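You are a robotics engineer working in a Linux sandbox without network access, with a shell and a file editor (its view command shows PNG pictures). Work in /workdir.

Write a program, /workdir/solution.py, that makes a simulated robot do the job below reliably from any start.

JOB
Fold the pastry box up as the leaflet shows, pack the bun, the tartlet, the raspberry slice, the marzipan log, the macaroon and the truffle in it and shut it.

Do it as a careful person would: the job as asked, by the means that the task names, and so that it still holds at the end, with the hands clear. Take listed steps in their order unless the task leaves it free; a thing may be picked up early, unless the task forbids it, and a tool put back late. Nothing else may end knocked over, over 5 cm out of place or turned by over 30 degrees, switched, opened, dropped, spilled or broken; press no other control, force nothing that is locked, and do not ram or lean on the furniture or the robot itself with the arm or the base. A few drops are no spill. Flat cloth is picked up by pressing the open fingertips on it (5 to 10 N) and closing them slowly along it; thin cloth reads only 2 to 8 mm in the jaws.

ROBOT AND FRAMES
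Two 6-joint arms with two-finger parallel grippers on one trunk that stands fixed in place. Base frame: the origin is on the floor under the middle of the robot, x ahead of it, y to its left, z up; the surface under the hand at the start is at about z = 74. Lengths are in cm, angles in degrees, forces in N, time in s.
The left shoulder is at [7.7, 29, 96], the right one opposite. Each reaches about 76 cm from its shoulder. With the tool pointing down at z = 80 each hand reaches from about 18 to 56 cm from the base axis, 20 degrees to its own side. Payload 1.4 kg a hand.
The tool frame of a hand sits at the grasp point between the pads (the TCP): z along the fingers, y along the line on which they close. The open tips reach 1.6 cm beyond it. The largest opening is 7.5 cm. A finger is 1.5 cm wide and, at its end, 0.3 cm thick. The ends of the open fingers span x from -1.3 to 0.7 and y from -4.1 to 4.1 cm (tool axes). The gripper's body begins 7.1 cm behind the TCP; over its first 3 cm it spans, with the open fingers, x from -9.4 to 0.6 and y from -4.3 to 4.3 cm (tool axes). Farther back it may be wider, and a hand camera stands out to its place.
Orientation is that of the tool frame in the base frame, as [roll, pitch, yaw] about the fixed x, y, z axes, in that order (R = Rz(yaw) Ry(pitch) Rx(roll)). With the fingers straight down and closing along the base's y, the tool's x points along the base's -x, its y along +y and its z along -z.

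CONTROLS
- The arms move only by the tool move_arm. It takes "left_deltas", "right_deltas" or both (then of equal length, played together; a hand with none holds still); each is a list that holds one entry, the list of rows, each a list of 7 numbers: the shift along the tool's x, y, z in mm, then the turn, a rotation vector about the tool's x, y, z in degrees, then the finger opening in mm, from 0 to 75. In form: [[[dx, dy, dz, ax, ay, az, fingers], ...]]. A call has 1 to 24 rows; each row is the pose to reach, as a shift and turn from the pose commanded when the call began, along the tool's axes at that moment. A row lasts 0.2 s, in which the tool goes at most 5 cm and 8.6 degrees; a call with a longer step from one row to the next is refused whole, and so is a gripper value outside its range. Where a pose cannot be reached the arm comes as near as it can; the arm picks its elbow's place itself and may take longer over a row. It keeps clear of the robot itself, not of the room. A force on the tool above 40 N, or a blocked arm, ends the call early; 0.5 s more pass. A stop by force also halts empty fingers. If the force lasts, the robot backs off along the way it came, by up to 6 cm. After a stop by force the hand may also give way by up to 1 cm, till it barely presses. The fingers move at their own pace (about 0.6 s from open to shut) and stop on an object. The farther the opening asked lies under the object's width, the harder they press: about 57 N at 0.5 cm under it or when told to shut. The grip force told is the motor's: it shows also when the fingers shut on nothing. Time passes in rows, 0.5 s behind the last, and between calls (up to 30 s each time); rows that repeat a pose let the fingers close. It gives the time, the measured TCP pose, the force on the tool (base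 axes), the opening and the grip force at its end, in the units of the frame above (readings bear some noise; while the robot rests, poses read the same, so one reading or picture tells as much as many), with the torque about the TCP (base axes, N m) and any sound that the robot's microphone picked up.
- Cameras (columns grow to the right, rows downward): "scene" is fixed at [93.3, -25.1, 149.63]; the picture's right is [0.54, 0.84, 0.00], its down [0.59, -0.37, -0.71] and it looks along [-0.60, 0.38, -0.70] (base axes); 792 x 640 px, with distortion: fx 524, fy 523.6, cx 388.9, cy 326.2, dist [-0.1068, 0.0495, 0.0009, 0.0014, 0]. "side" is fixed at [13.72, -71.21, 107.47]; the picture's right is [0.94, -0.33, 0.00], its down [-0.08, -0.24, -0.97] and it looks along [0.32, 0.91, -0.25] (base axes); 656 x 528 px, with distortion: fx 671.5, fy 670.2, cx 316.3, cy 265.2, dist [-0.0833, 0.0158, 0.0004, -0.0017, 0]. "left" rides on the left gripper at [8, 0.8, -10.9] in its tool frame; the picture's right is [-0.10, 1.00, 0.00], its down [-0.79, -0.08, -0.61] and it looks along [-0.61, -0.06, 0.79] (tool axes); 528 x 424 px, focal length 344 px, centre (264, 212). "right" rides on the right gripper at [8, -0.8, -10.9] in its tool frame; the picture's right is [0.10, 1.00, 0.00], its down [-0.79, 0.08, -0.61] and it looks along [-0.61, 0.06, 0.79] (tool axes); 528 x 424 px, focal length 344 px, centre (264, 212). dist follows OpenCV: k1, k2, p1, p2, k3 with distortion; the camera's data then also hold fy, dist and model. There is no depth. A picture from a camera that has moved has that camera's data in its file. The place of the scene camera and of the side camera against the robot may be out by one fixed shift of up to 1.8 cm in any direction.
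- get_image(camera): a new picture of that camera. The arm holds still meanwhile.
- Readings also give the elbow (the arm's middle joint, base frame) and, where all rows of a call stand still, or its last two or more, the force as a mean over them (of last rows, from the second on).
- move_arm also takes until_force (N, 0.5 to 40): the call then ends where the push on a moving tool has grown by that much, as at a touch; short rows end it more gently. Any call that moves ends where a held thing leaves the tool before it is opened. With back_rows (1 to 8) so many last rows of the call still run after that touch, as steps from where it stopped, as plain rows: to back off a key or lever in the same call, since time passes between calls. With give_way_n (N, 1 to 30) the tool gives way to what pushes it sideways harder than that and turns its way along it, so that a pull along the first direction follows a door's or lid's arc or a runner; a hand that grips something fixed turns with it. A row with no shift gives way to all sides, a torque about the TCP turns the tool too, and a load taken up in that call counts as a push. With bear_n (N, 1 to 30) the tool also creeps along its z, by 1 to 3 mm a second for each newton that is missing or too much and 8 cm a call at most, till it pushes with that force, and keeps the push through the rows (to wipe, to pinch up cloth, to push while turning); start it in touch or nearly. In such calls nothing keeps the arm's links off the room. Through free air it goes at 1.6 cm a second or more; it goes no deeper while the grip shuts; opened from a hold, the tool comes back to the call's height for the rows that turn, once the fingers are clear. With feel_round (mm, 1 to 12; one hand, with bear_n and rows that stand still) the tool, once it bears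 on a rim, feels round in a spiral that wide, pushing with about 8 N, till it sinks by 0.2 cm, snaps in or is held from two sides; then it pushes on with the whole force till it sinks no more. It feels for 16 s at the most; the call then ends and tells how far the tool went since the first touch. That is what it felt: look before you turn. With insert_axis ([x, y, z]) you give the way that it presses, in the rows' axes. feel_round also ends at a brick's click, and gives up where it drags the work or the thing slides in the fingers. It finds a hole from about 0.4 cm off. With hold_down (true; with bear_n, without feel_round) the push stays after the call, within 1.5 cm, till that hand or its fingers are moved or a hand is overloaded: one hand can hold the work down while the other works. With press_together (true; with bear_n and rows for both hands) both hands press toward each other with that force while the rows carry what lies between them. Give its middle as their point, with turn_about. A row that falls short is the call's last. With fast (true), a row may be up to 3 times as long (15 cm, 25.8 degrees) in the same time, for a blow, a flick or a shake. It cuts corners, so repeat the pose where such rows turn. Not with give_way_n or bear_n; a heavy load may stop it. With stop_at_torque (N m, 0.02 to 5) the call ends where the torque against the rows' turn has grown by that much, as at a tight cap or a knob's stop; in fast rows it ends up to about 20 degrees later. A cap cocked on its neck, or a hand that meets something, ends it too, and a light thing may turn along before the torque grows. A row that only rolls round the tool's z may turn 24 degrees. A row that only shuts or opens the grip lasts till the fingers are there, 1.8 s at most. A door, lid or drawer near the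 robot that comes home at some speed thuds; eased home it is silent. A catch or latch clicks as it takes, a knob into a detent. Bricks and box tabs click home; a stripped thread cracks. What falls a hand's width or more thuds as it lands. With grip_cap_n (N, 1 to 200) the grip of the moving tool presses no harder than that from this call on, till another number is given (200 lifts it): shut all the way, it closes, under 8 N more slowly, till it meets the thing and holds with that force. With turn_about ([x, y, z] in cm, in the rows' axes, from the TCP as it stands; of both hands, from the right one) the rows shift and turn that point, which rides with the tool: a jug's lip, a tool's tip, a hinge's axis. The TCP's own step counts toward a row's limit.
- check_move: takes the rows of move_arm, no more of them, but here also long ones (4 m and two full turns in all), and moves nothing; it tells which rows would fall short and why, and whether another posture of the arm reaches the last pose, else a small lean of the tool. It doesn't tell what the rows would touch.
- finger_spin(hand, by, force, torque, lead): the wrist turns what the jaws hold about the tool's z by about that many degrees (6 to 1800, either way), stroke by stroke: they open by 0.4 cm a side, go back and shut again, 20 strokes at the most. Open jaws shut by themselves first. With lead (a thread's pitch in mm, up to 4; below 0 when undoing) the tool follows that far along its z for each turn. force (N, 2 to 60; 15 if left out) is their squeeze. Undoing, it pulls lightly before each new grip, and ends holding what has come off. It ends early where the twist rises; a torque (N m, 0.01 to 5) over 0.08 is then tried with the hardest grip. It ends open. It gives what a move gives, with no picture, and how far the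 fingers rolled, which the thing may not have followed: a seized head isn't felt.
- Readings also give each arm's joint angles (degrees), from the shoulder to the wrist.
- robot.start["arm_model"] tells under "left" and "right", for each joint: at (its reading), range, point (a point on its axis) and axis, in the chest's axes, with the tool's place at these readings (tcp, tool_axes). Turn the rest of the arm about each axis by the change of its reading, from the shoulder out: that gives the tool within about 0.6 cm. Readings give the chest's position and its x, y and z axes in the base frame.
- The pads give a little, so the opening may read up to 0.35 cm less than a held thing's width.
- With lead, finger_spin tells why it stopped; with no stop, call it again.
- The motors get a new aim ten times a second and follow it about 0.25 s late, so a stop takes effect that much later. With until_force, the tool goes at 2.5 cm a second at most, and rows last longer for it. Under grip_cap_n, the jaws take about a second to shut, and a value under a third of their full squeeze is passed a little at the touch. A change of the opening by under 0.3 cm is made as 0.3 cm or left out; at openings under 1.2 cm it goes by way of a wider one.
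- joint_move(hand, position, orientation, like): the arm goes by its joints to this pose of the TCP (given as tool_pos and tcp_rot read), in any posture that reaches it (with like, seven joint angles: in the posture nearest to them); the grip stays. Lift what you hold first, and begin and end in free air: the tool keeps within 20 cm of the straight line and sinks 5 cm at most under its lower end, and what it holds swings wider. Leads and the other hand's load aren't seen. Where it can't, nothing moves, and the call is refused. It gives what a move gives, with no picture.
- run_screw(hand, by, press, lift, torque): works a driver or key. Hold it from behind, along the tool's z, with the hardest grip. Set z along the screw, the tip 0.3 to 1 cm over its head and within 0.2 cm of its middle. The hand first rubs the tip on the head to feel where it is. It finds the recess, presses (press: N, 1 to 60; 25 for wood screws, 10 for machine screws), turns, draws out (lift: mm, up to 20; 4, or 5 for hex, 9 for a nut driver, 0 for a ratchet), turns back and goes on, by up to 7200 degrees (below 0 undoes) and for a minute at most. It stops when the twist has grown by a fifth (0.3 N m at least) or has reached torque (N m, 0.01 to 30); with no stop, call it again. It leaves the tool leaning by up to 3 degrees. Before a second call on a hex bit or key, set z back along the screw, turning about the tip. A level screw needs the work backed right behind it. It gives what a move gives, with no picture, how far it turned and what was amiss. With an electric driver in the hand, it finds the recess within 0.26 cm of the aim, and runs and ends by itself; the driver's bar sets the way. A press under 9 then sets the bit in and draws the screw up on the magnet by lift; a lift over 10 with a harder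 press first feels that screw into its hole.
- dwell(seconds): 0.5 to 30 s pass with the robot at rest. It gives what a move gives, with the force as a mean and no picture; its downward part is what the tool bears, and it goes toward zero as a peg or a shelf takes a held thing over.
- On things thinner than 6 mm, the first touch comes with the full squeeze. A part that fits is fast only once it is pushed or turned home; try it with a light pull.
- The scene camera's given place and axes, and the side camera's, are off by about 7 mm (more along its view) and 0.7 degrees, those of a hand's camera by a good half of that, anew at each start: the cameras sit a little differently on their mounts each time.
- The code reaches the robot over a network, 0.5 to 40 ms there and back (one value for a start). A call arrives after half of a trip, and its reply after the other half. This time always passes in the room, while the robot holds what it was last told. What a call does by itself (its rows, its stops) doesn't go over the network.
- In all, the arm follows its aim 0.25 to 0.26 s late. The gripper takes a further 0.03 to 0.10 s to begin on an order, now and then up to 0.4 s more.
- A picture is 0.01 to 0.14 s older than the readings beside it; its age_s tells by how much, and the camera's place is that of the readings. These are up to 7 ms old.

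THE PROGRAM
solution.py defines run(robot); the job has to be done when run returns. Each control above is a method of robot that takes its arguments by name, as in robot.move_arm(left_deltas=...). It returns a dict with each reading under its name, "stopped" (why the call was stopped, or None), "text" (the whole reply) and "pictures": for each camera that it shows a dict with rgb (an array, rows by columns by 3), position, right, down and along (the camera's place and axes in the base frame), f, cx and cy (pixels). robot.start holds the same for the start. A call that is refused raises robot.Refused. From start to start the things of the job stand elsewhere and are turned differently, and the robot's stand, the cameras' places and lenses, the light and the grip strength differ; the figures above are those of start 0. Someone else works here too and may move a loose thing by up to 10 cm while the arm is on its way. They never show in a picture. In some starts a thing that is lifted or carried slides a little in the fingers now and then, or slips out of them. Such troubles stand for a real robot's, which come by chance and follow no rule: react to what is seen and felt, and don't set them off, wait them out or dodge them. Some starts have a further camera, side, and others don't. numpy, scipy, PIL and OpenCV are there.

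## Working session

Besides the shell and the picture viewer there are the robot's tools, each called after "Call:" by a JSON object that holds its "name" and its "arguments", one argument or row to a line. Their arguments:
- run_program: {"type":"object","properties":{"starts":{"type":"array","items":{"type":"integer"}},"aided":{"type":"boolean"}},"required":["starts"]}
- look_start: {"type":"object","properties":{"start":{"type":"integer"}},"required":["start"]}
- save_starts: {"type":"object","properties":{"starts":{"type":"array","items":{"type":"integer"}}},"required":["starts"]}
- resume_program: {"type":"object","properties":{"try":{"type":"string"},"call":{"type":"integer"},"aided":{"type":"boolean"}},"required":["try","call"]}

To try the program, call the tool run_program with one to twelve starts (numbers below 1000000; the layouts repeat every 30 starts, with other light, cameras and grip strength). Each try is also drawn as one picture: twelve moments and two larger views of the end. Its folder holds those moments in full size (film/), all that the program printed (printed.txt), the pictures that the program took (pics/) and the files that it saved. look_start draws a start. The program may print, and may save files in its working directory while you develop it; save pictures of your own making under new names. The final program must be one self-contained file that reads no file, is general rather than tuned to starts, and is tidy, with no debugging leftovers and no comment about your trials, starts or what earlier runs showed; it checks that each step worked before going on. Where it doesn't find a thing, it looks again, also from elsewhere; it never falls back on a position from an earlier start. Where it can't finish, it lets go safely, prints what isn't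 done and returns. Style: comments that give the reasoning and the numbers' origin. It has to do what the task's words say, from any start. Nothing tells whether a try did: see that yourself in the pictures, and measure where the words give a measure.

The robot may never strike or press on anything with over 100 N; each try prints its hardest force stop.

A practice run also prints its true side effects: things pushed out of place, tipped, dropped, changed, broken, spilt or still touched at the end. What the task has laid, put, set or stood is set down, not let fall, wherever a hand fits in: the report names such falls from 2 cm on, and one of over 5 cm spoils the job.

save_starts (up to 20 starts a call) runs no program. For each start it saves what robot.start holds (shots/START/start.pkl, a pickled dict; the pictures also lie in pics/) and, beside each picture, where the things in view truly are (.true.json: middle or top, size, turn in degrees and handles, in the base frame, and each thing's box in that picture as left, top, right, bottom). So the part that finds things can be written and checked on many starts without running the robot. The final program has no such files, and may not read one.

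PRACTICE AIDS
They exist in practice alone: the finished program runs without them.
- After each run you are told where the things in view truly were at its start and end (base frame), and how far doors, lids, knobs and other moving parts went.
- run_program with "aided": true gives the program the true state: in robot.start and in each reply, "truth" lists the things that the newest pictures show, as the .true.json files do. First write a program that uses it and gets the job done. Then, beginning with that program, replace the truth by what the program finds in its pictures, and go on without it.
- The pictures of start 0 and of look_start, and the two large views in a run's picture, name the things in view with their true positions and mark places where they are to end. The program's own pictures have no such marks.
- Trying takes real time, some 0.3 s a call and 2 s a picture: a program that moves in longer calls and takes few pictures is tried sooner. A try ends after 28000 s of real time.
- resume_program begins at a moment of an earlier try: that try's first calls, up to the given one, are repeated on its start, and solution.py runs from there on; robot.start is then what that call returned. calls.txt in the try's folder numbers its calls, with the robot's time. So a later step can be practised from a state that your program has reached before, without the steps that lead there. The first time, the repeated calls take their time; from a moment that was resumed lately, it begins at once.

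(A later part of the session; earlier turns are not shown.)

```bash
cd /workdir; ls; ls dev src; wc -l src/*.py dev/*.py; cat src/00_head.py src/10_arm.py
```

```text
dev
out.txt
pics
runs
shots
solution.py
src
start0
dev:
build.py
cal1.py
cal2.py
cal3.py
cmds.py
draw.py
dv.py
e1.py
e10.py
e11.py
e2.py
e3.py
e4.py
e5.py
e6.py
e7.py
e8.py
e9.py
fitk.py
kin0.py
lib0.py
lib1.py
lib2.py
mont.py
off.py
rect0.py
rect1.py
rect2.py
stops.py
t1.py
t2.py
t3.py
top.py
vis0.py
wrap.py
x1.py
x2.py
x3.py
x4.py
x_tuck046.py
xlib.py

src:
00_head.py
10_arm.py
20_model.py
30_vision.py
40_calibrate.py
50_fold.py
    71 src/00_head.py
   240 src/10_arm.py
   134 src/20_model.py
   200 src/30_vision.py
    57 src/40_calibrate.py
   215 src/50_fold.py
     7 dev/build.py
    10 dev/cal1.py
    25 dev/cal2.py
    29 dev/cal3.py
    17 dev/cmds.py
     8 dev/draw.py
    31 dev/dv.py
    19 dev/e1.py
     8 dev/e10.py
    18 dev/e11.py
    22 dev/e2.py
    26 dev/e3.py
    43 dev/e4.py
    26 dev/e5.py
    44 dev/e6.py
     6 dev/e7.py
     9 dev/e8.py
    11 dev/e9.py
    15 dev/fitk.py
    28 dev/kin0.py
   106 dev/lib0.py
    98 dev/lib1.py
    57 dev/lib2.py
    13 dev/mont.py
    31 dev/off.py
    22 dev/rect0.py
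    16 dev/rect1.py
    12 dev/rect2.py
    12 dev/stops.py
    13 dev/t1.py
    12 dev/t2.py
    19 dev/t3.py
    12 dev/top.py
   144 dev/vis0.py
    63 dev/wrap.py
    35 dev/x1.py
    23 dev/x2.py
    32 dev/x3.py
     7 dev/x4.py
    20 dev/x_tuck046.py
    31 dev/xlib.py
  2097 total
"""Fold the pastry box, pack six pastries in it and shut it.

Units are cm, degrees, N and N m.  A hand's pose is that of the point midway between the ends of its
fingertips, in the base frame, as corrected by the calibration that the program makes at its start.
"""
import re
from collections import namedtuple

import cv2
import numpy as np
from scipy.ndimage import distance_transform_edt
from scipy.sparse import coo_matrix
from scipy.sparse.csgraph import dijkstra
from scipy.spatial.transform import Rotation

TABLE = 74.0                      # the task's figure; the calibration takes up what it is out by
X, Y, UP = np.eye(3)
DOWN = np.diag([-1.0, 1.0, -1.0])  # the tool's axes with the fingers straight down


class Trouble(Exception):
    """A step went wrong in a way that another attempt may mend."""


class GiveUp(Exception):
    """The job can't be finished."""


def unit(v):
    v = np.asarray(v, float)
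    return v / np.linalg.norm(v)


def turn(axis, degrees):
    return cv2.Rodrigues(np.radians(degrees) * np.asarray(axis, float))[0]


def turn_vector(R):
    return Rotation.from_matrix(R).as_rotvec(degrees=True)


def yaw_turns(degrees):
    """Turns about the vertical, for an array of angles."""
    c, s = np.cos(np.radians(degrees)), np.sin(np.radians(degrees))
    o = np.zeros_like(c)
    return np.stack([c, -s, o, s, c, o, o, o, o + 1], -1).reshape(np.shape(c) + (3, 3))


def sin(degrees):
    return np.sin(np.radians(degrees))


def cos(degrees):
    return np.cos(np.radians(degrees))


def wrap(degrees):
    return (degrees + 180) % 360 - 180


def grid(*axes):
    """All combinations of the given values, one to a row."""
    return np.stack(np.meshgrid(*axes, indexing="ij"), -1).reshape(-1, len(axes))


def pointing_down(closing):
    """The tool's axes with the fingers straight down, closing along the given level direction."""
    y = unit(closing)
    return np.column_stack([np.cross(y, -UP), y, -UP])


# ---------------------------------------------------------------------------------------- the arms

# Link sizes are those of the robot's arm model.  The arm is a turret, three parallel pitch joints
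# and a two-joint wrist; the fingertips lie 4.4 cm off the last joint's axis.
UPPER_ARM, FOREARM, WRIST_DROP = 26.4, np.array([24.5, 0, 6.0]), 7.4
WRIST_TO_TIP = np.array([4.4, 0, 18.23])
TCP_TO_TIP = np.array([0, 0, 1.6])
STRETCH = 51.3                                         # shoulder to pitch joint, just short of straight
RANGE = np.array([[-140, -88, -88, -178, -88, -118], [140, 118, 85, -4, 88, 118.0]])
STIFFNESS = np.array([80, 80, 80, 10, 10, 10.0])       # N m/rad: joint lag against the force read

# The left hand's camera in the tool frame (from the tips); the right one is its mirror image.
CAMERA_PLACE = np.array([8.01, 0.79, -12.54])
CAMERA_AXES = np.array([[-.0975, .9952, 0], [-.7869, -.077, -.6122], [-.6093, -.0598, .7907]]).T

# What the calibration seeks, and how large each part is apt to be: six joint offsets, a shift of
# the arm's foot, and a shift and a turn of the camera on its mount.
CALIBRATION_SPREAD = np.array([.5, .7, .7, 3, 2, 4, 1.5, 1.5, .8, .4, .4, .4, .4, .4, .4])

# A pose to reach with an opening in cm, and the force (acting at a point) and moment that the hand
# is to exert there.
Step = namedtuple("Step", "tip R opening force at moment", defaults=(None, None, None))


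def chain(foot, q):
    """Tip pose, joint axes and points on them, for the joint angles q."""
    R = turn(UP, q[0])
    p = foot + R @ (2 * X)
    axes, points = [UP], [foot]
    for angle, link in zip(q[1:4], (UPPER_ARM * UP, FOREARM, -WRIST_DROP * UP)):
        axes.append(R[:, 1])
        points.append(p)
        R = R @ turn(Y, angle)
        p = p + R @ link
    axes.append(R[:, 0])
    R = R @ turn(X, q[4])
    axes.append(R[:, 2])
    R = R @ turn(UP, q[5]) @ DOWN
    return p + R @ WRIST_TO_TIP, R, np.array(axes), np.array(points + [p, p])


def solve_chain(foot, tip, R):
    """Joint angles for tip poses (arrays of them, too) and the stretch that they ask of the arm."""
    w = tip - R @ WRIST_TO_TIP - foot
    turret = np.degrees(np.arctan2(w[..., 1], w[..., 0]))
    M = yaw_turns(-turret) @ R @ DOWN
    pitch = np.degrees(np.arctan2(M[..., 0, 2], M[..., 2, 2]))
    sway = np.degrees(np.arcsin(np.clip(-M[..., 1, 2], -1, 1)))
    spin = np.degrees(np.arctan2(M[..., 1, 0], M[..., 1, 1]))
    out = np.hypot(w[..., 0], w[..., 1]) - 2 + WRIST_DROP * sin(pitch)
    up = w[..., 2] + WRIST_DROP * cos(pitch)
    stretch, fore = np.hypot(out, up), np.linalg.norm(FOREARM)
    bend = np.arccos(np.clip((stretch ** 2 - UPPER_ARM ** 2 - fore ** 2) / (2 * UPPER_ARM * fore), -1, 1))
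    shoulder = np.degrees(np.arctan2(out, up) - np.arctan2(fore * np.sin(bend), UPPER_ARM + fore * np.cos(bend)))
    elbow = np.degrees(bend - np.arctan2(FOREARM[0], FOREARM[2]))
    return np.stack([turret, shoulder, elbow, pitch - shoulder - elbow, sway, spin], -1), stretch


class Arm:
    """One arm: its readings, its calibration and the pose that it was last told."""

    def __init__(self, side, start):
        self.side = side
        sign = 1 if side == "left" else -1
        self.foot = np.array([6, 30 * sign, 95.99])
        self.camera_place = CAMERA_PLACE * [1, sign, 1]
        self.camera_axes = CAMERA_AXES * np.outer([1, sign, 1], [sign, 1, 1])
        self.calibration = np.zeros(15)
        self.read(start)
        self.aim, self.sure = self.read_pose, True        # the last command, and whether it is known exactly
        self.aim_opening = min(self.opening, 7.5)

    def read(self, reply):
        get = lambda name: reply[f"{self.side}_{name}"]
        R = Rotation.from_euler("xyz", get("tcp_rot"), degrees=True).as_matrix()
        self.read_pose = np.array(get("tool_pos")), R
        self.joints = solve_chain(self.foot, self.read_pose[0] + R @ TCP_TO_TIP, R)[0]
        self.opening, self.grip, self.force = get("opening"), get("grasp_force"), np.array(get("force"))
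        self.posture = get("joint angles")

    def pose(self, joints=None, calibration=None):
        c = self.calibration if calibration is None else calibration
        return chain(self.foot + c[6:9], (self.joints if joints is None else joints) + c[:6])[:2]

    def camera(self, joints=None, calibration=None):
        c = self.calibration if calibration is None else calibration
        tip, R = self.pose(joints, c)
        return tip + R @ (self.camera_place + c[9:12]), R @ turn(c[12:], 1) @ self.camera_axes

    def joints_for(self, tip, R):
        q, stretch = solve_chain(self.foot + self.calibration[6:9], tip, R)
        return q - self.calibration[:6], stretch

    def margin(self, tip, R):
        """How far poses lie within the arm's range, in degrees (1 cm of stretch counts as 4)."""
        q, stretch = self.joints_for(tip, R)
        low, high = self.limits()
        return np.minimum(4 * (STRETCH - stretch), np.minimum(q - low, high - q).min(-1))

    def limits(self):
        """The stops hold for the true angles, and the controller minds them in the read ones."""
        return RANGE[0] - np.minimum(self.calibration[:6], 0), RANGE[1] - np.maximum(self.calibration[:6], 0)

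    def strain(self, step):
        """How far a step's force puts the command from the hand.  At about 1 the arm counts as blocked."""
        (p, R), (p0, R0) = self.command(step), self.command(step._replace(force=None))
        return max(np.linalg.norm(p - p0) / 15, np.linalg.norm(turn_vector(R @ R0.T)) / 28)

    def command(self, step):
        """The TCP pose to ask for.  The joints are springs, so a force is had by aiming each joint
        beyond its place by the torque that the force needs there."""
        q = self.joints_for(step.tip, step.R)[0]
        if step.force is not None:
            _, _, axes, points = chain(self.foot + self.calibration[6:9], q + self.calibration[:6])
            at = step.tip if step.at is None else step.at
            torque = np.cross(axes, at - points) @ step.force / 100
            if step.moment is not None:
                torque = torque + axes @ step.moment
            q = q + np.degrees(torque / STIFFNESS)
        tip, R = chain(self.foot, q)[:2]
        return tip - R @ TCP_TO_TIP, R

    def rows(self, commands, pace):
        """Commands (place, axes, opening) cut into rows; a pace of 1 is just under the limit of 5 cm and
        8.6 degrees a row."""
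        (p0, R0), rows = self.aim, []
        for p, R, opening in commands:
            change = turn_vector(R0.T @ R)
            count = int(max(np.linalg.norm(p - p0) / 4.7, np.linalg.norm(change) / 8.2) / pace) + 1
            rows += [(p0 + (p - p0) * k / count, R0 @ turn(change, k / count), opening) for k in range(1, count + 1)]
            p0, R0 = p, R
        return rows

    def deltas(self, rows):
        p0, R0 = self.aim
        return [[*map(float, 10 * R0.T @ (p - p0)), *map(float, turn_vector(R0.T @ R)), float(np.clip(10 * opening, 0, 75))]
                for p, R, opening in rows]


class Body:
    """Both arms, and the calls that move them."""

    def __init__(self, robot):
        self.robot = robot
        self.left, self.right = Arm("left", robot.start), Arm("right", robot.start)
        self.heard = ""

    def take(self, reply):
        self.left.read(reply)
        self.right.read(reply)
        self.heard += reply["text"]
        return reply

    def stopped(self, moving, before):
        """A stop sets both arms' commands to where the hands were at that moment."""
        for arm in (self.left, self.right):
            arm.aim, arm.sure = arm.read_pose if arm is moving else before[arm], False

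    def move(self, arm, steps, pace=0.7, carrying=False, **options):
        """Runs one arm through the steps.  A stop or a pose out of reach is Trouble.  The robot also stops
        when card merely slides between the fingers; that counts only while `carrying`."""
        other = self.right if arm is self.left else self.left
        plans, kept = {arm: arm.rows([(*arm.command(step), step.opening) for step in steps], pace)}, other.aim
        for _ in range(8):
            while plans[arm]:
                count, before = min(len(plans[arm]), 24), {a: a.read_pose for a in (arm, other)}
                parts = {a: (rows + rows[-1:] * count)[:count] for a, rows in plans.items()}
                reply = self.take(self.robot.move_arm(**{a.side + "_deltas": [a.deltas(rows)] for a, rows in parts.items()}, **options))
                for a, rows in parts.items():
                    a.aim, a.aim_opening = rows[-1][:2], rows[-1][2]
                if reply["stopped"]:
                    break
                if "out of reach" in reply["text"]:
                    arm.aim, arm.sure = arm.read_pose, False
                    raise Trouble(f"the {arm.side} hand fell short of a pose")
                plans = {arm: plans[arm][24:]}
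            else:
                return
            self.stopped(arm, before)
            slipped = re.search(r"in row (\d+).*left the tool", reply["stopped"])
            if carrying or not slipped:
                break
            again = other.rows([(*kept, other.aim_opening)], 1)
            rest = plans[arm][int(slipped[1]) - 1:]
            plans = {arm: arm.rows(rest + rest[-1:] * (len(again) - len(rest)), 1), other: again}
        raise Trouble(reply["stopped"])

    def anchor(self, arm):
        """Moves are counted from the last command, which a stop leaves known to half a centimetre only.
        A joint move names its pose outright, and so makes it exact again.  Only in free air."""
        place, R = arm.aim
        try:
            reply = self.take(self.robot.joint_move(hand=arm.side, position=place.tolist(), like=arm.posture,
                                                    orientation=Rotation.from_matrix(R).as_euler("xyz", degrees=True).tolist()))
            arm.sure = not reply["stopped"]
        except self.robot.Refused:
            arm.aim = arm.read_pose

    def settle(self, arm, step):
        """Friction leaves the wrist joints up to 2 degrees short.  Aiming as far beyond brings them
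        home, and the same friction then keeps them there."""
        goal = arm.joints_for(step.tip, step.R)[0]
        if np.linalg.norm(arm.pose()[0] - step.tip) > 0.25 or abs(goal - arm.joints).max() > 1:
            beyond = Step(*arm.pose(goal + np.clip(goal - arm.joints, -3, 3)), step.opening)
            self.move(arm, [beyond] * 3 + [step])

    def wait(self, seconds):
        before = {arm: arm.read_pose for arm in (self.left, self.right)}
        reply = self.take(self.robot.dwell(seconds=seconds))
        if reply["stopped"]:
            self.stopped(None, before)
            raise Trouble(reply["stopped"])

    def travel(self, arm, goal, height=11.0, **options):
        """To a pose by way of a safe height over the table.  The wrist joints go straight to their
        new angles, so that the last one unwinds the way that it can."""
        (tip, R), level = arm.pose(), TABLE + height
        over = lambda p: np.array([p[0], p[1], max(p[2], level)])
        low, high = arm.limits()

        def reachable(p, R):
            """A leaning hand may have to come more upright at that height."""
            for _ in range(15):
                if arm.margin(p, R) > 2 or arm.joints_for(p, R)[0][3] < -60:
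                    break
                R = turn(unit(np.cross(p - arm.foot, UP) * [1, 1, 0]), 3) @ R
            return np.clip(arm.joints_for(p, R)[0], low + 2, high - 2)

        q0, q1 = reachable(over(tip), R), reachable(over(goal.tip), goal.R)
        count = int(max(np.abs(q1 - q0).max() / 5.5, np.linalg.norm(goal.tip - tip) / 3.5)) + 1
        steps = [Step(*arm.pose(q0), arm.aim_opening)]
        if not arm.sure:
            self.move(arm, steps)
            self.anchor(arm)
        for share in np.arange(1, count + 1) / count:
            p, R = arm.pose(q0 + (q1 - q0) * share)
            steps.append(Step(*arm.pose(reachable(over(p), R)), goal.opening))
        self.move(arm, steps + [goal], pace=1, **options)
```

```bash
cd /workdir; cat src/20_model.py src/30_vision.py src/40_calibrate.py
```

```text
# ----------------------------------------------------------------------------------------- the box

# The blank as measured in the hand cameras' pictures.  Its frame lies in the middle of the base,
# halfway through the 0.3 cm card, with y toward the lid.
HALF_CARD = 0.15
Panel = namedtuple("Panel", "parent crease outward outline")


def mirrored(points):
    return [(-x, y) for x, y in points[::-1]]


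def symmetric(*points):
    return list(points) + mirrored(points)


PANELS = {
    "base": Panel(None, (0, 0), (0, 1), symmetric((9.15, -8.15), (9.15, 8.15))),
    "front wall": Panel("base", (0, -8.15), (0, -1), symmetric((9.27, -12.96), (9.27, -8.15))),
    "wall top": Panel("front wall", (0, -12.96), (0, -1), symmetric((8.85, -13.64), (8.85, -12.96))),
    "inner wall": Panel("wall top", (0, -13.64), (0, -1), symmetric((8.6, -18.33), (8.85, -13.64))),
    "back wall": Panel("base", (0, 8.15), (0, 1), symmetric((9.15, 8.15), (9.15, 12.95))),
    "lid": Panel("back wall", (0, 12.95), (0, 1), symmetric((8.67, 12.95), (8.67, 28.3))),
    "lid flap": Panel("lid", (0, 28.3), (0, 1), symmetric((8.15, 28.3), (7.07, 32.27))),
}
for _name, _sign, _flip in (("right", 1, list), ("left", -1, mirrored)):
    PANELS[_name + " side"] = Panel("base", (9.15 * _sign, 0), (_sign, 0), _flip(
        [(9.15, -7.82), (13.95, -7.82), (13.95, 7.82), (9.15, 7.82)]))
    PANELS[_name + " front ear"] = Panel(_name + " side", (11.6 * _sign, -7.82), (0, -1), _flip(
        [(9.45, -7.82), (9.45, -13.82), (12.8, -13.82), (13.77, -11.8), (13.77, -7.82)]))
    PANELS[_name + " back ear"] = Panel(_name + " side", (11.6 * _sign, 7.82), (0, 1), _flip(
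        [(13.77, 7.82), (13.77, 11.3), (12.8, 13.32), (9.45, 13.32), (9.45, 7.82)]))
    PANELS[_name + " lid wing"] = Panel("lid", (8.67 * _sign, 21.9), (_sign, 0), _flip(
        [(8.67, 13.6), (9.5, 13.75), (10.4, 14.5), (11.65, 15.95), (12.63, 17.9), (12.63, 25.95), (8.67, 27.65)]))
NAMES = list(PANELS)
CUT, CREASE, SLOT = range(3)


def crease_of(name):
    """A point on a panel's crease, the direction into the panel and the axis that folds it up."""
    point, outward = (np.array([*v, 0.0]) for v in PANELS[name][1:3])
    return point, outward, np.cross(outward, UP)


def placements(angles):
    """Each panel's turn and shift from where it lies in the flat blank."""
    placed = {"base": (np.eye(3), np.zeros(3))}
    for name in NAMES[1:]:
        point, _, axis = crease_of(name)
        R, (parent_R, parent_t) = turn(axis, angles[name]), placed[PANELS[name].parent]
        placed[name] = parent_R @ R, parent_t + parent_R @ (point - R @ point)
    return tuple(np.array([placed[name][k] for name in NAMES]) for k in (0, 1))


def make_marks(spacing=0.6):
    """Points along all that shows as a line: cut edges, creases and the two slots."""
    def on_crease(name, q):
        point, outward, axis = (v[:2] for v in crease_of(name))
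        along = np.array(PANELS[name].outline) @ axis
        return abs((q - point) @ outward) < 1e-6 and along.min() <= q @ axis <= along.max()

    lines = [(0, SLOT, (x - 1.6, -7.53), (x + 1.6, -7.53)) for x in (-5, 5)]
    for index, (name, panel) in enumerate(PANELS.items()):
        for a, b in zip(panel.outline, panel.outline[1:] + panel.outline[:1]):
            middle = np.add(a, b) / 2
            if panel.parent and on_crease(name, middle):
                if name not in ("wall top", "inner wall"):    # these two blur into one broad line
                    lines.append((index, CREASE, a, b))
            elif not any(PANELS[other].parent == name and on_crease(other, middle) for other in NAMES):
                lines.append((index, CUT, a, b))
    rows = []
    for index, kind, a, b in lines:
        a, b = np.array([*a, 0.0]), np.array([*b, 0.0])
        count = int(np.linalg.norm(b - a) / spacing)
        rows += [[index, kind, *(a + (b - a) * (k + 0.5) / count), *unit(b - a)] for k in range(count)]
    rows = np.array(rows)
    return rows[:, 0].astype(int), rows[:, 1].astype(int), rows[:, 2:5], rows[:, 5:8]


def half_planes(outline):
    corners = np.array(outline)
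    sides = np.roll(corners, -1, 0) - corners
    normals = np.c_[sides[:, 1], -sides[:, 0]] / np.linalg.norm(sides, axis=1)[:, None]
    return normals, (normals * corners).sum(1)


MARK_PANEL, MARK_KIND, MARK_POINT, MARK_ALONG = make_marks()
BOUNDS = [half_planes(panel.outline) for panel in PANELS.values()]


def ray_hits(eye, points, turns, shifts):
    """At what share of the way from the eye to each point each panel is met (inf where it isn't)."""
    shares = np.full((len(NAMES), len(points)), np.inf)
    for index, (normals, limits) in enumerate(BOUNDS):
        start, ways = (eye - shifts[index]) @ turns[index], (points - eye) @ turns[index]
        share = -start[2] / np.where(abs(ways[:, 2]) < 1e-9, 1e-9, ways[:, 2])
        inside = ((start[:2] + share[:, None] * ways[:, :2]) @ normals.T - limits).max(1) < 0.05
        shares[index] = np.where(inside & (share > 0), share, np.inf)
    return shares


class Box:
    """Where the box is believed to be (x, y, yaw) and how far each crease is folded."""

    def __init__(self, place, angles=None):
        self.place = np.array(place, float)
        self.angles = dict(angles or dict.fromkeys(NAMES, 0.0))

    def copy(self):
        return Box(self.place, self.angles)

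    @property
    def R(self):
        return turn(UP, self.place[2])

    @property
    def origin(self):
        return np.array([*self.place[:2], TABLE + HALF_CARD])

    def point(self, local):
        return self.origin + np.asarray(local, float) @ self.R.T

    def step(self, step):
        """A step given in the box's frame, in the base frame."""
        turned = lambda v: None if v is None else self.R @ v
        return Step(self.point(step.tip), self.R @ step.R, step.opening, turned(step.force),
                    None if step.at is None else self.point(step.at), turned(step.moment))

    def marks(self, points=MARK_POINT, panels=MARK_PANEL):
        """Points of the flat blank, where the folds have taken them (in the box's frame)."""
        turns, shifts = placements(self.angles)
        return np.einsum("nij,nj->ni", turns[panels], points) + shifts[panels]


# ---------------------------------------------------------------------------------- seeing the box

OUTLINE, FAINT, BUSY = range(3)      # how a mark shows: card against table, a crease, card on card
Marks = namedtuple("Marks", "points panels normals looks scale outward")
Fit = namedtuple("Fit", "box eye axes information support count")


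def sample(image, pixels):
    pixels = pixels.astype(np.float32)
    return cv2.remap(image, pixels[..., 0], pixels[..., 1], cv2.INTER_LINEAR, borderValue=0)


class View:
    """A picture with its camera, and the three maps that the box is found by."""

    def __init__(self, picture, arm=None):
        self.picture, self.rgb = picture, picture["rgb"]
        self.free = np.ones(self.rgb.shape[:2], np.float32)
        if arm:
            self.eye, self.axes = arm.camera()
            self.joints = arm.joints
            self.mask_hand(arm)
        else:
            self.eye = np.array(picture["position"], float)
            u, _, vt = np.linalg.svd(np.array([picture[k] for k in ("right", "down", "along")], float).T)
            self.axes = u @ vt                            # the given axes are rounded
        image = self.rgb.astype(np.float32) + 4
        smooth = cv2.GaussianBlur(image, (0, 0), 0.9)
        # log(red / blue) ignores light and shade; card stands about 0.27 above the table in it.
        self.tan = np.log(smooth[..., 0] / smooth[..., 2])
        self.light = np.log(cv2.GaussianBlur(image.mean(2), (0, 0), 0.6))
        # The flutes in a cut edge show as dark dashes, which make the picture busy there.
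        slopes = cv2.Sobel(self.light, -1, 1, 0) ** 2 + cv2.Sobel(self.light, -1, 0, 1) ** 2
        self.busy = np.sqrt(cv2.GaussianBlur(slopes, (0, 0), 1.3)) / 8

    def mask_hand(self, arm):
        """Leaves out the hand's own fingers (wedges, 3 cm thick at the root) and its body."""
        mask = np.zeros(self.free.shape, np.uint8)
        mask[int(0.77 * len(mask)):] = 1
        tip, R = arm.pose()
        for sign in (1, -1):
            finger = np.array([(.7, 0, 0), (-.6, 0, 0), (.7, .3, 0), (-.6, .3, 0), (.7, 0, -8.6), (.7, 2.8, -8.6),
                               (.7, 2.8, -6.9), (-9.4, 0, -6.9), (-9.4, 2.8, -6.9)])
            finger[:, 1] = sign * (finger[:, 1] + arm.opening / 2)
            cv2.fillConvexPoly(mask, cv2.convexHull(np.int32(self.project(tip + finger @ R.T))), 1)
        self.free = 1 - cv2.dilate(mask, np.ones((17, 17), np.uint8)).astype(np.float32)

    def pixels(self, Q):
        """Pixels of points given in the camera's own axes."""
        depth, p = np.maximum(Q[..., 2], 1e-3), self.picture
        x, y = Q[..., 0] / depth, Q[..., 1] / depth
        if "dist" in p:
            k1, k2, p1, p2, k3 = p["dist"]
            r2 = np.minimum(x * x + y * y, 1.3)           # the polynomial holds only within the picture
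            gain = 1 + r2 * (k1 + r2 * (k2 + r2 * k3))
            x, y = x * gain + 2 * p1 * x * y + p2 * (r2 + 2 * x * x), y * gain + p1 * (r2 + 2 * y * y) + 2 * p2 * x * y
        return np.stack([p["f"] * x + p["cx"] - 0.5, p.get("fy", p["f"]) * y + p["cy"] - 0.5], -1)

    def project(self, points):
        return self.pixels((points - self.eye) @ self.axes)


def visible_marks(view, box, eye, axes):
    """The box's marks that this camera sees, and what each should look like from there."""
    eye, axes = (eye - box.origin) @ box.R, box.R.T @ axes
    turns, shifts = placements(box.angles)
    R, P = turns[MARK_PANEL], box.marks()
    along, normal = np.einsum("nij,nj->ni", R, MARK_ALONG), R[:, :, 2]
    outward = np.cross(along, normal)
    project = lambda points: view.pixels((points - eye) @ axes)
    uv, distance = project(P), np.linalg.norm(P - eye, axis=1)
    scale = view.picture["f"] / distance                                   # pixels to the cm
    run = project(P + 0.1 * along) - uv
    length = np.linalg.norm(run, axis=1) + 1e-9
    normals = np.c_[run[:, 1], -run[:, 0]] / length[:, None]
    across = ((project(P + 0.1 * outward) - uv) * normals).sum(1)
    normals *= np.where(across < 0, -1, 1)[:, None]
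    facing = np.sign(((eye - P) * normal).sum(1))

    hits = ray_hits(eye, P + normal * (facing * HALF_CARD)[:, None], turns, shifts)
    hits[MARK_PANEL, np.arange(len(P))] = np.inf
    seen = (hits.min(0) > 1 - 0.45 / distance) & (length > 0.03 * scale) & (sample(view.free, uv[None])[0] > 0.9)
    flat = np.array([abs(box.angles[name]) < 12 for name in NAMES])[MARK_PANEL]
    seen &= (MARK_KIND != CREASE) | (flat & (facing > 0) & (abs(across) > 0.04 * scale))

    # An edge is an outline where a ray passing just outside it meets no other panel.
    beside = np.cross(along, P - eye)
    beside *= (np.sign((beside * outward).sum(1)) / np.linalg.norm(beside, axis=1))[:, None]
    alone = np.isinf(ray_hits(eye, P + 0.6 * beside, turns, shifts).min(0))
    looks = np.where(MARK_KIND == CUT, np.where(alone, OUTLINE, BUSY), np.where(MARK_KIND == CREASE, FAINT, BUSY))
    outer_face = np.sign(((project(P + 0.1 * normal) - uv) * normals).sum(1))
    lift = HALF_CARD * np.where(looks == OUTLINE, outer_face, np.where(MARK_KIND == CUT, 0, facing))
    points = MARK_POINT + np.outer(lift, UP)
    return Marks(*(a[seen] for a in (points, MARK_PANEL, normals, looks, scale, beside)))


def line_evidence(view, uv, marks, reach):
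    """How much each pixel within reach along each mark's normal looks like that mark, 0 to 1."""
    pad = 9
    offsets = np.arange(-reach - pad, reach + pad + 1)
    line = uv[:, None] + offsets[None, :, None] * marks.normals[:, None]
    sideways = (0.12 * marks.scale[:, None] * np.c_[-marks.normals[:, 1], marks.normals[:, 0]])[:, None]
    strip = lambda image: sum(sample(image, line + k * sideways) for k in range(-2, 3)) / 5
    at = lambda a, k: a[:, pad + k:a.shape[1] - pad + k]

    tan, busy, light = strip(view.tan), strip(view.busy), cv2.blur(strip(view.light), (3, 1))
    step = (at(tan, -2) + at(tan, -1) / 2 - at(tan, 1) / 2 - at(tan, 2)) / 1.5
    width = np.clip(np.round(0.4 * marks.scale), 2, 7).astype(int)[:, None]      # half a crease's width
    columns = np.arange(pad, len(offsets) - pad)[None]
    dip = np.minimum(*(np.take_along_axis(light, columns + s * width, 1) for s in (1, -1))) - at(light, 0)
    dashes = at(busy, 0) - np.minimum(at(busy, -5), at(busy, 5)) / 2
    # Each is scaled by about half of what a true line gives; a dip over 0.2 is a slot, not a crease.
    strength = np.choose(marks.looks[:, None], [step / 0.15, np.where(dip < 0.2, dip / 0.06, 0), dashes / 0.045])
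    strength = (np.maximum(strength, 0) ** 2).astype(np.float32)
    peak = cv2.dilate(strength, np.ones((1, 7), np.uint8))
    free = cv2.erode(strip(view.free), np.ones((1, 7), np.uint8))
    return strength ** 2 / ((1 + peak) * (peak + 1e-6)) * (at(free, 0) > 0.95)


def nearest_line(evidence, blur):
    """The offset of the line within about `blur` pixels of each mark, and the trust in it."""
    offsets = np.arange(evidence.shape[1]) - evidence.shape[1] // 2
    weights = evidence * np.exp(-0.5 * (offsets / blur) ** 2)
    total = weights.sum(1)
    return (weights * offsets).sum(1) / (total + 1e-9), total / (total + 0.35 + 0.02 * blur)


def fit_box(view, box, loose=(), play=(0.12, 0.3), blurs=(7, 5, 3.5, 2.5, 2, 1.5, 1.5), roam=2.0):
    """Draws the box's marks onto the lines in a picture.  It varies the box's place (by about
    `roam` cm), the loose creases and, by `play` (cm, degrees), the camera."""
    spread = np.r_[[roam, roam, 3 * roam], np.repeat(play, 3), np.full(len(loose), 15.0)]
    pivot = view.eye + 16 * view.axes[:, 2]               # about the fingertips

    def varied(x):
        other = Box(box.place + x[:3], box.angles)
        other.angles.update({name: box.angles[name] + change for name, change in zip(loose, x[9:])})
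        R = turn(x[6:9], 1)
        return other, pivot + x[3:6] + R @ (view.eye - pivot), R @ view.axes

    def pixels(x):
        other, eye, axes = varied(x)
        return view.pixels((other.point(other.marks(marks.points, marks.panels)) - eye) @ axes)

    x = np.zeros(len(spread))
    for blur in blurs:
        marks = visible_marks(view, *varied(x))
        if len(marks.points) < 20:
            return Fit(box, view.eye, view.axes, None, 0.0, 0)
        uv = pixels(x)
        offsets, trust = nearest_line(line_evidence(view, uv, marks, int(3 * blur) + 1), blur)
        J = np.array([((pixels(x + 0.01 * e) - uv) * marks.normals).sum(1) / 0.01 for e in np.eye(len(x))]).T
        weights = trust * np.array([1, 0.5, 0.4])[marks.looks] / (2 * blur ** 2)
        information = J.T @ (J * weights[:, None])
        x = x + np.linalg.solve(information + np.diag(spread ** -2), J.T @ (weights * offsets) - x / spread ** 2)
    return Fit(*varied(x), information, float((trust > 0.4).mean()), len(trust))


def score_box(view, box, eye, axes, blur=1.8):
    """Marks that find their line count for a guess and those that don't against it."""
    marks = visible_marks(view, box, eye, axes)
    if not len(marks.points):
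        return 0.0
    uv = view.pixels((box.point(box.marks(marks.points, marks.panels)) - eye) @ axes)
    return float((nearest_line(line_evidence(view, uv, marks, 5), blur)[1] - 0.3).sum())


def search_box(view, box, span, swing, pitch, keep=3):
    """The likeliest places within span (cm) and swing (degrees), on a grid of that pitch: those where
    card colour lies inside the box's outline and table colour outside it."""
    overhead = View.__new__(View)
    overhead.__dict__.update(picture={"f": 100.0, "cx": 200, "cy": 200}, free=np.ones((400, 400), np.float32))
    eye = view.eye if swing < 90 else box.origin + 100 * UP
    along = unit(box.point(7 * Y) - eye)
    right = unit(np.cross(along, X + Y / 3))
    marks = visible_marks(overhead, box, eye, np.column_stack([right, np.cross(along, right), along]))
    chosen = np.flatnonzero(marks.looks == OUTLINE)[::max(1, int(1.5 * pitch))]
    P, out = box.marks(marks.points, marks.panels)[chosen], marks.outward[chosen] * 0.9 * pitch
    shifts = grid(*[np.arange(-span, span + 0.01, pitch)] * 2, [0.0]).astype(np.float32)
    yaws, scores = box.place[2] + np.arange(-swing, swing + 0.01, 3 * pitch), []
    for yaw in yaws:
        inner, outer = (view.project((box.origin + (P + s * out) @ turn(UP, yaw).T).astype(np.float32) + shifts[:, None])
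                        for s in (-1, 1))
        step = sample(view.tan, inner) - sample(view.tan, outer)
        shade = sample(view.light, inner) - sample(view.light, outer)
        like = np.exp(-((step - 0.28) / 0.14) ** 2) * (shade > -0.9) * (shade < 0.25)
        scores.append(((like - 0.25) * sample(view.free, inner) * sample(view.free, outer)).sum(1))
    scores, places = np.array(scores), []
    for _ in range(keep):
        i, k = np.unravel_index(scores.argmax(), scores.shape)
        places.append([*(box.place[:2] + shifts[k, :2]), yaws[i]])
        scores[np.ix_(abs(wrap(yaws - yaws[i])) < 8 * pitch, abs(shifts - shifts[k]).max(1) < 2.5 * pitch)] = -np.inf
    return places


def find_box(view, box, span, swing, pitch, **options):
    """The best fit from the likeliest places."""
    fits = [fit_box(view, Box(place, box.angles), **options) for place in search_box(view, box, span, swing, pitch)]
    return max(fits, key=lambda fit: fit.count * (fit.support - 0.5))


# ------------------------------------------------------------------------------------- calibration

# The joints read up to 5 degrees off, which puts the fingertips 2 cm out.  The flat blank is a good
# target: each picture of it tells where the camera truly was, and a few postures tell the offsets.
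REPEAT = np.repeat([0.07, 0.2], 3)      # cm and degrees that the joints' play leaves unexplained


def solve_calibration(arm, sights, place, doubt):
    """The calibration and the blank's place (known within `doubt`) that best explain the sights,
    each of which is a view and its fit.  Also gives each sight's misfit in standard deviations."""
    spread = np.r_[CALIBRATION_SPREAD, doubt]
    weights = [np.linalg.cholesky(np.linalg.inv(np.linalg.inv(fit.information[3:9, 3:9] + 1e-3 * np.eye(6))
                                                + np.diag(REPEAT ** 2))).T for _, fit in sights]

    def misfits(x):
        box, rows = Box(place + x[15:]), []
        for (view, fit), weight in zip(sights, weights):
            eye, axes = arm.camera(view.joints, x[:15])
            R = fit.box.R @ box.R.T
            eye, axes = fit.box.origin + R @ (eye - box.origin), R @ axes
            shift = eye - fit.eye + 16 * (axes - fit.axes)[:, 2]
            rows.append(weight @ np.r_[shift, turn_vector(axes @ fit.axes.T)])
        return np.array(rows)

    x, trust = np.r_[arm.calibration, 0, 0, 0], np.ones(len(sights))
    for round_ in range(6):
        r = misfits(x)
        if round_ > 1:                                    # a picture that was misread loses its say
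            trust = 1 / (1 + (r ** 2).mean(1) / 6)
        J = np.array([((misfits(x + 0.01 * e) - r) * trust[:, None]).ravel() / 0.01 for e in np.eye(18)]).T
        x -= np.linalg.solve(J.T @ J + np.diag(spread ** -2.0), J.T @ (r * trust[:, None]).ravel() + x / spread ** 2)
    return x[:15], place + x[15:], np.sqrt((misfits(x) ** 2).mean(1))


def sight_of_blank(view, box, known):
    """Where the camera stood over the flat blank.  Until the calibration is `known`, that takes a search."""
    if known:
        fit = fit_box(view, box, play=(0.8, 2), roam=0.01)
        if fit.support > 0.75:
            return fit
    fit = find_box(view, box, 5, 10, 0.7, play=(1, 3))
    R = box.R @ fit.box.R.T                               # the same sight, with the blank back in its place
    return fit._replace(box=box, eye=box.origin + R @ (fit.eye - fit.box.origin), axes=R @ fit.axes)


def calibration_steps(arm, over):
    """Poses above a point of the table that differ in each wrist joint and in reach."""
    out = unit((over - arm.foot) * [1, 1, 0])
    side = np.cross(UP, out)
    for spin, lean_out, lean_side, ahead, aside, height in (
            (0, 0, 0, 0, 0, 15), (50, 28, 0, 4, -5, 12), (100, 0, -24, -3, 4, 11), (95, 0, 20, 0, -5, 11),
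            (30, -14, 0, -5, 5, 11), (-35, 22, 22, 3, -6, 10), (-100, 0, 24, -3, -3, 11), (-95, 10, -20, 2, 5, 11),
            (-10, 0, -26, -2, 6, 12)):
        R = turn(side, -lean_out) @ turn(out, -lean_side) @ turn(UP, spin) @ pointing_down(side)
        step = Step(over + ahead * out + aside * side + height * UP, R, 7.5)
        if arm.margin(step.tip, R) > 3:
            yield step
```

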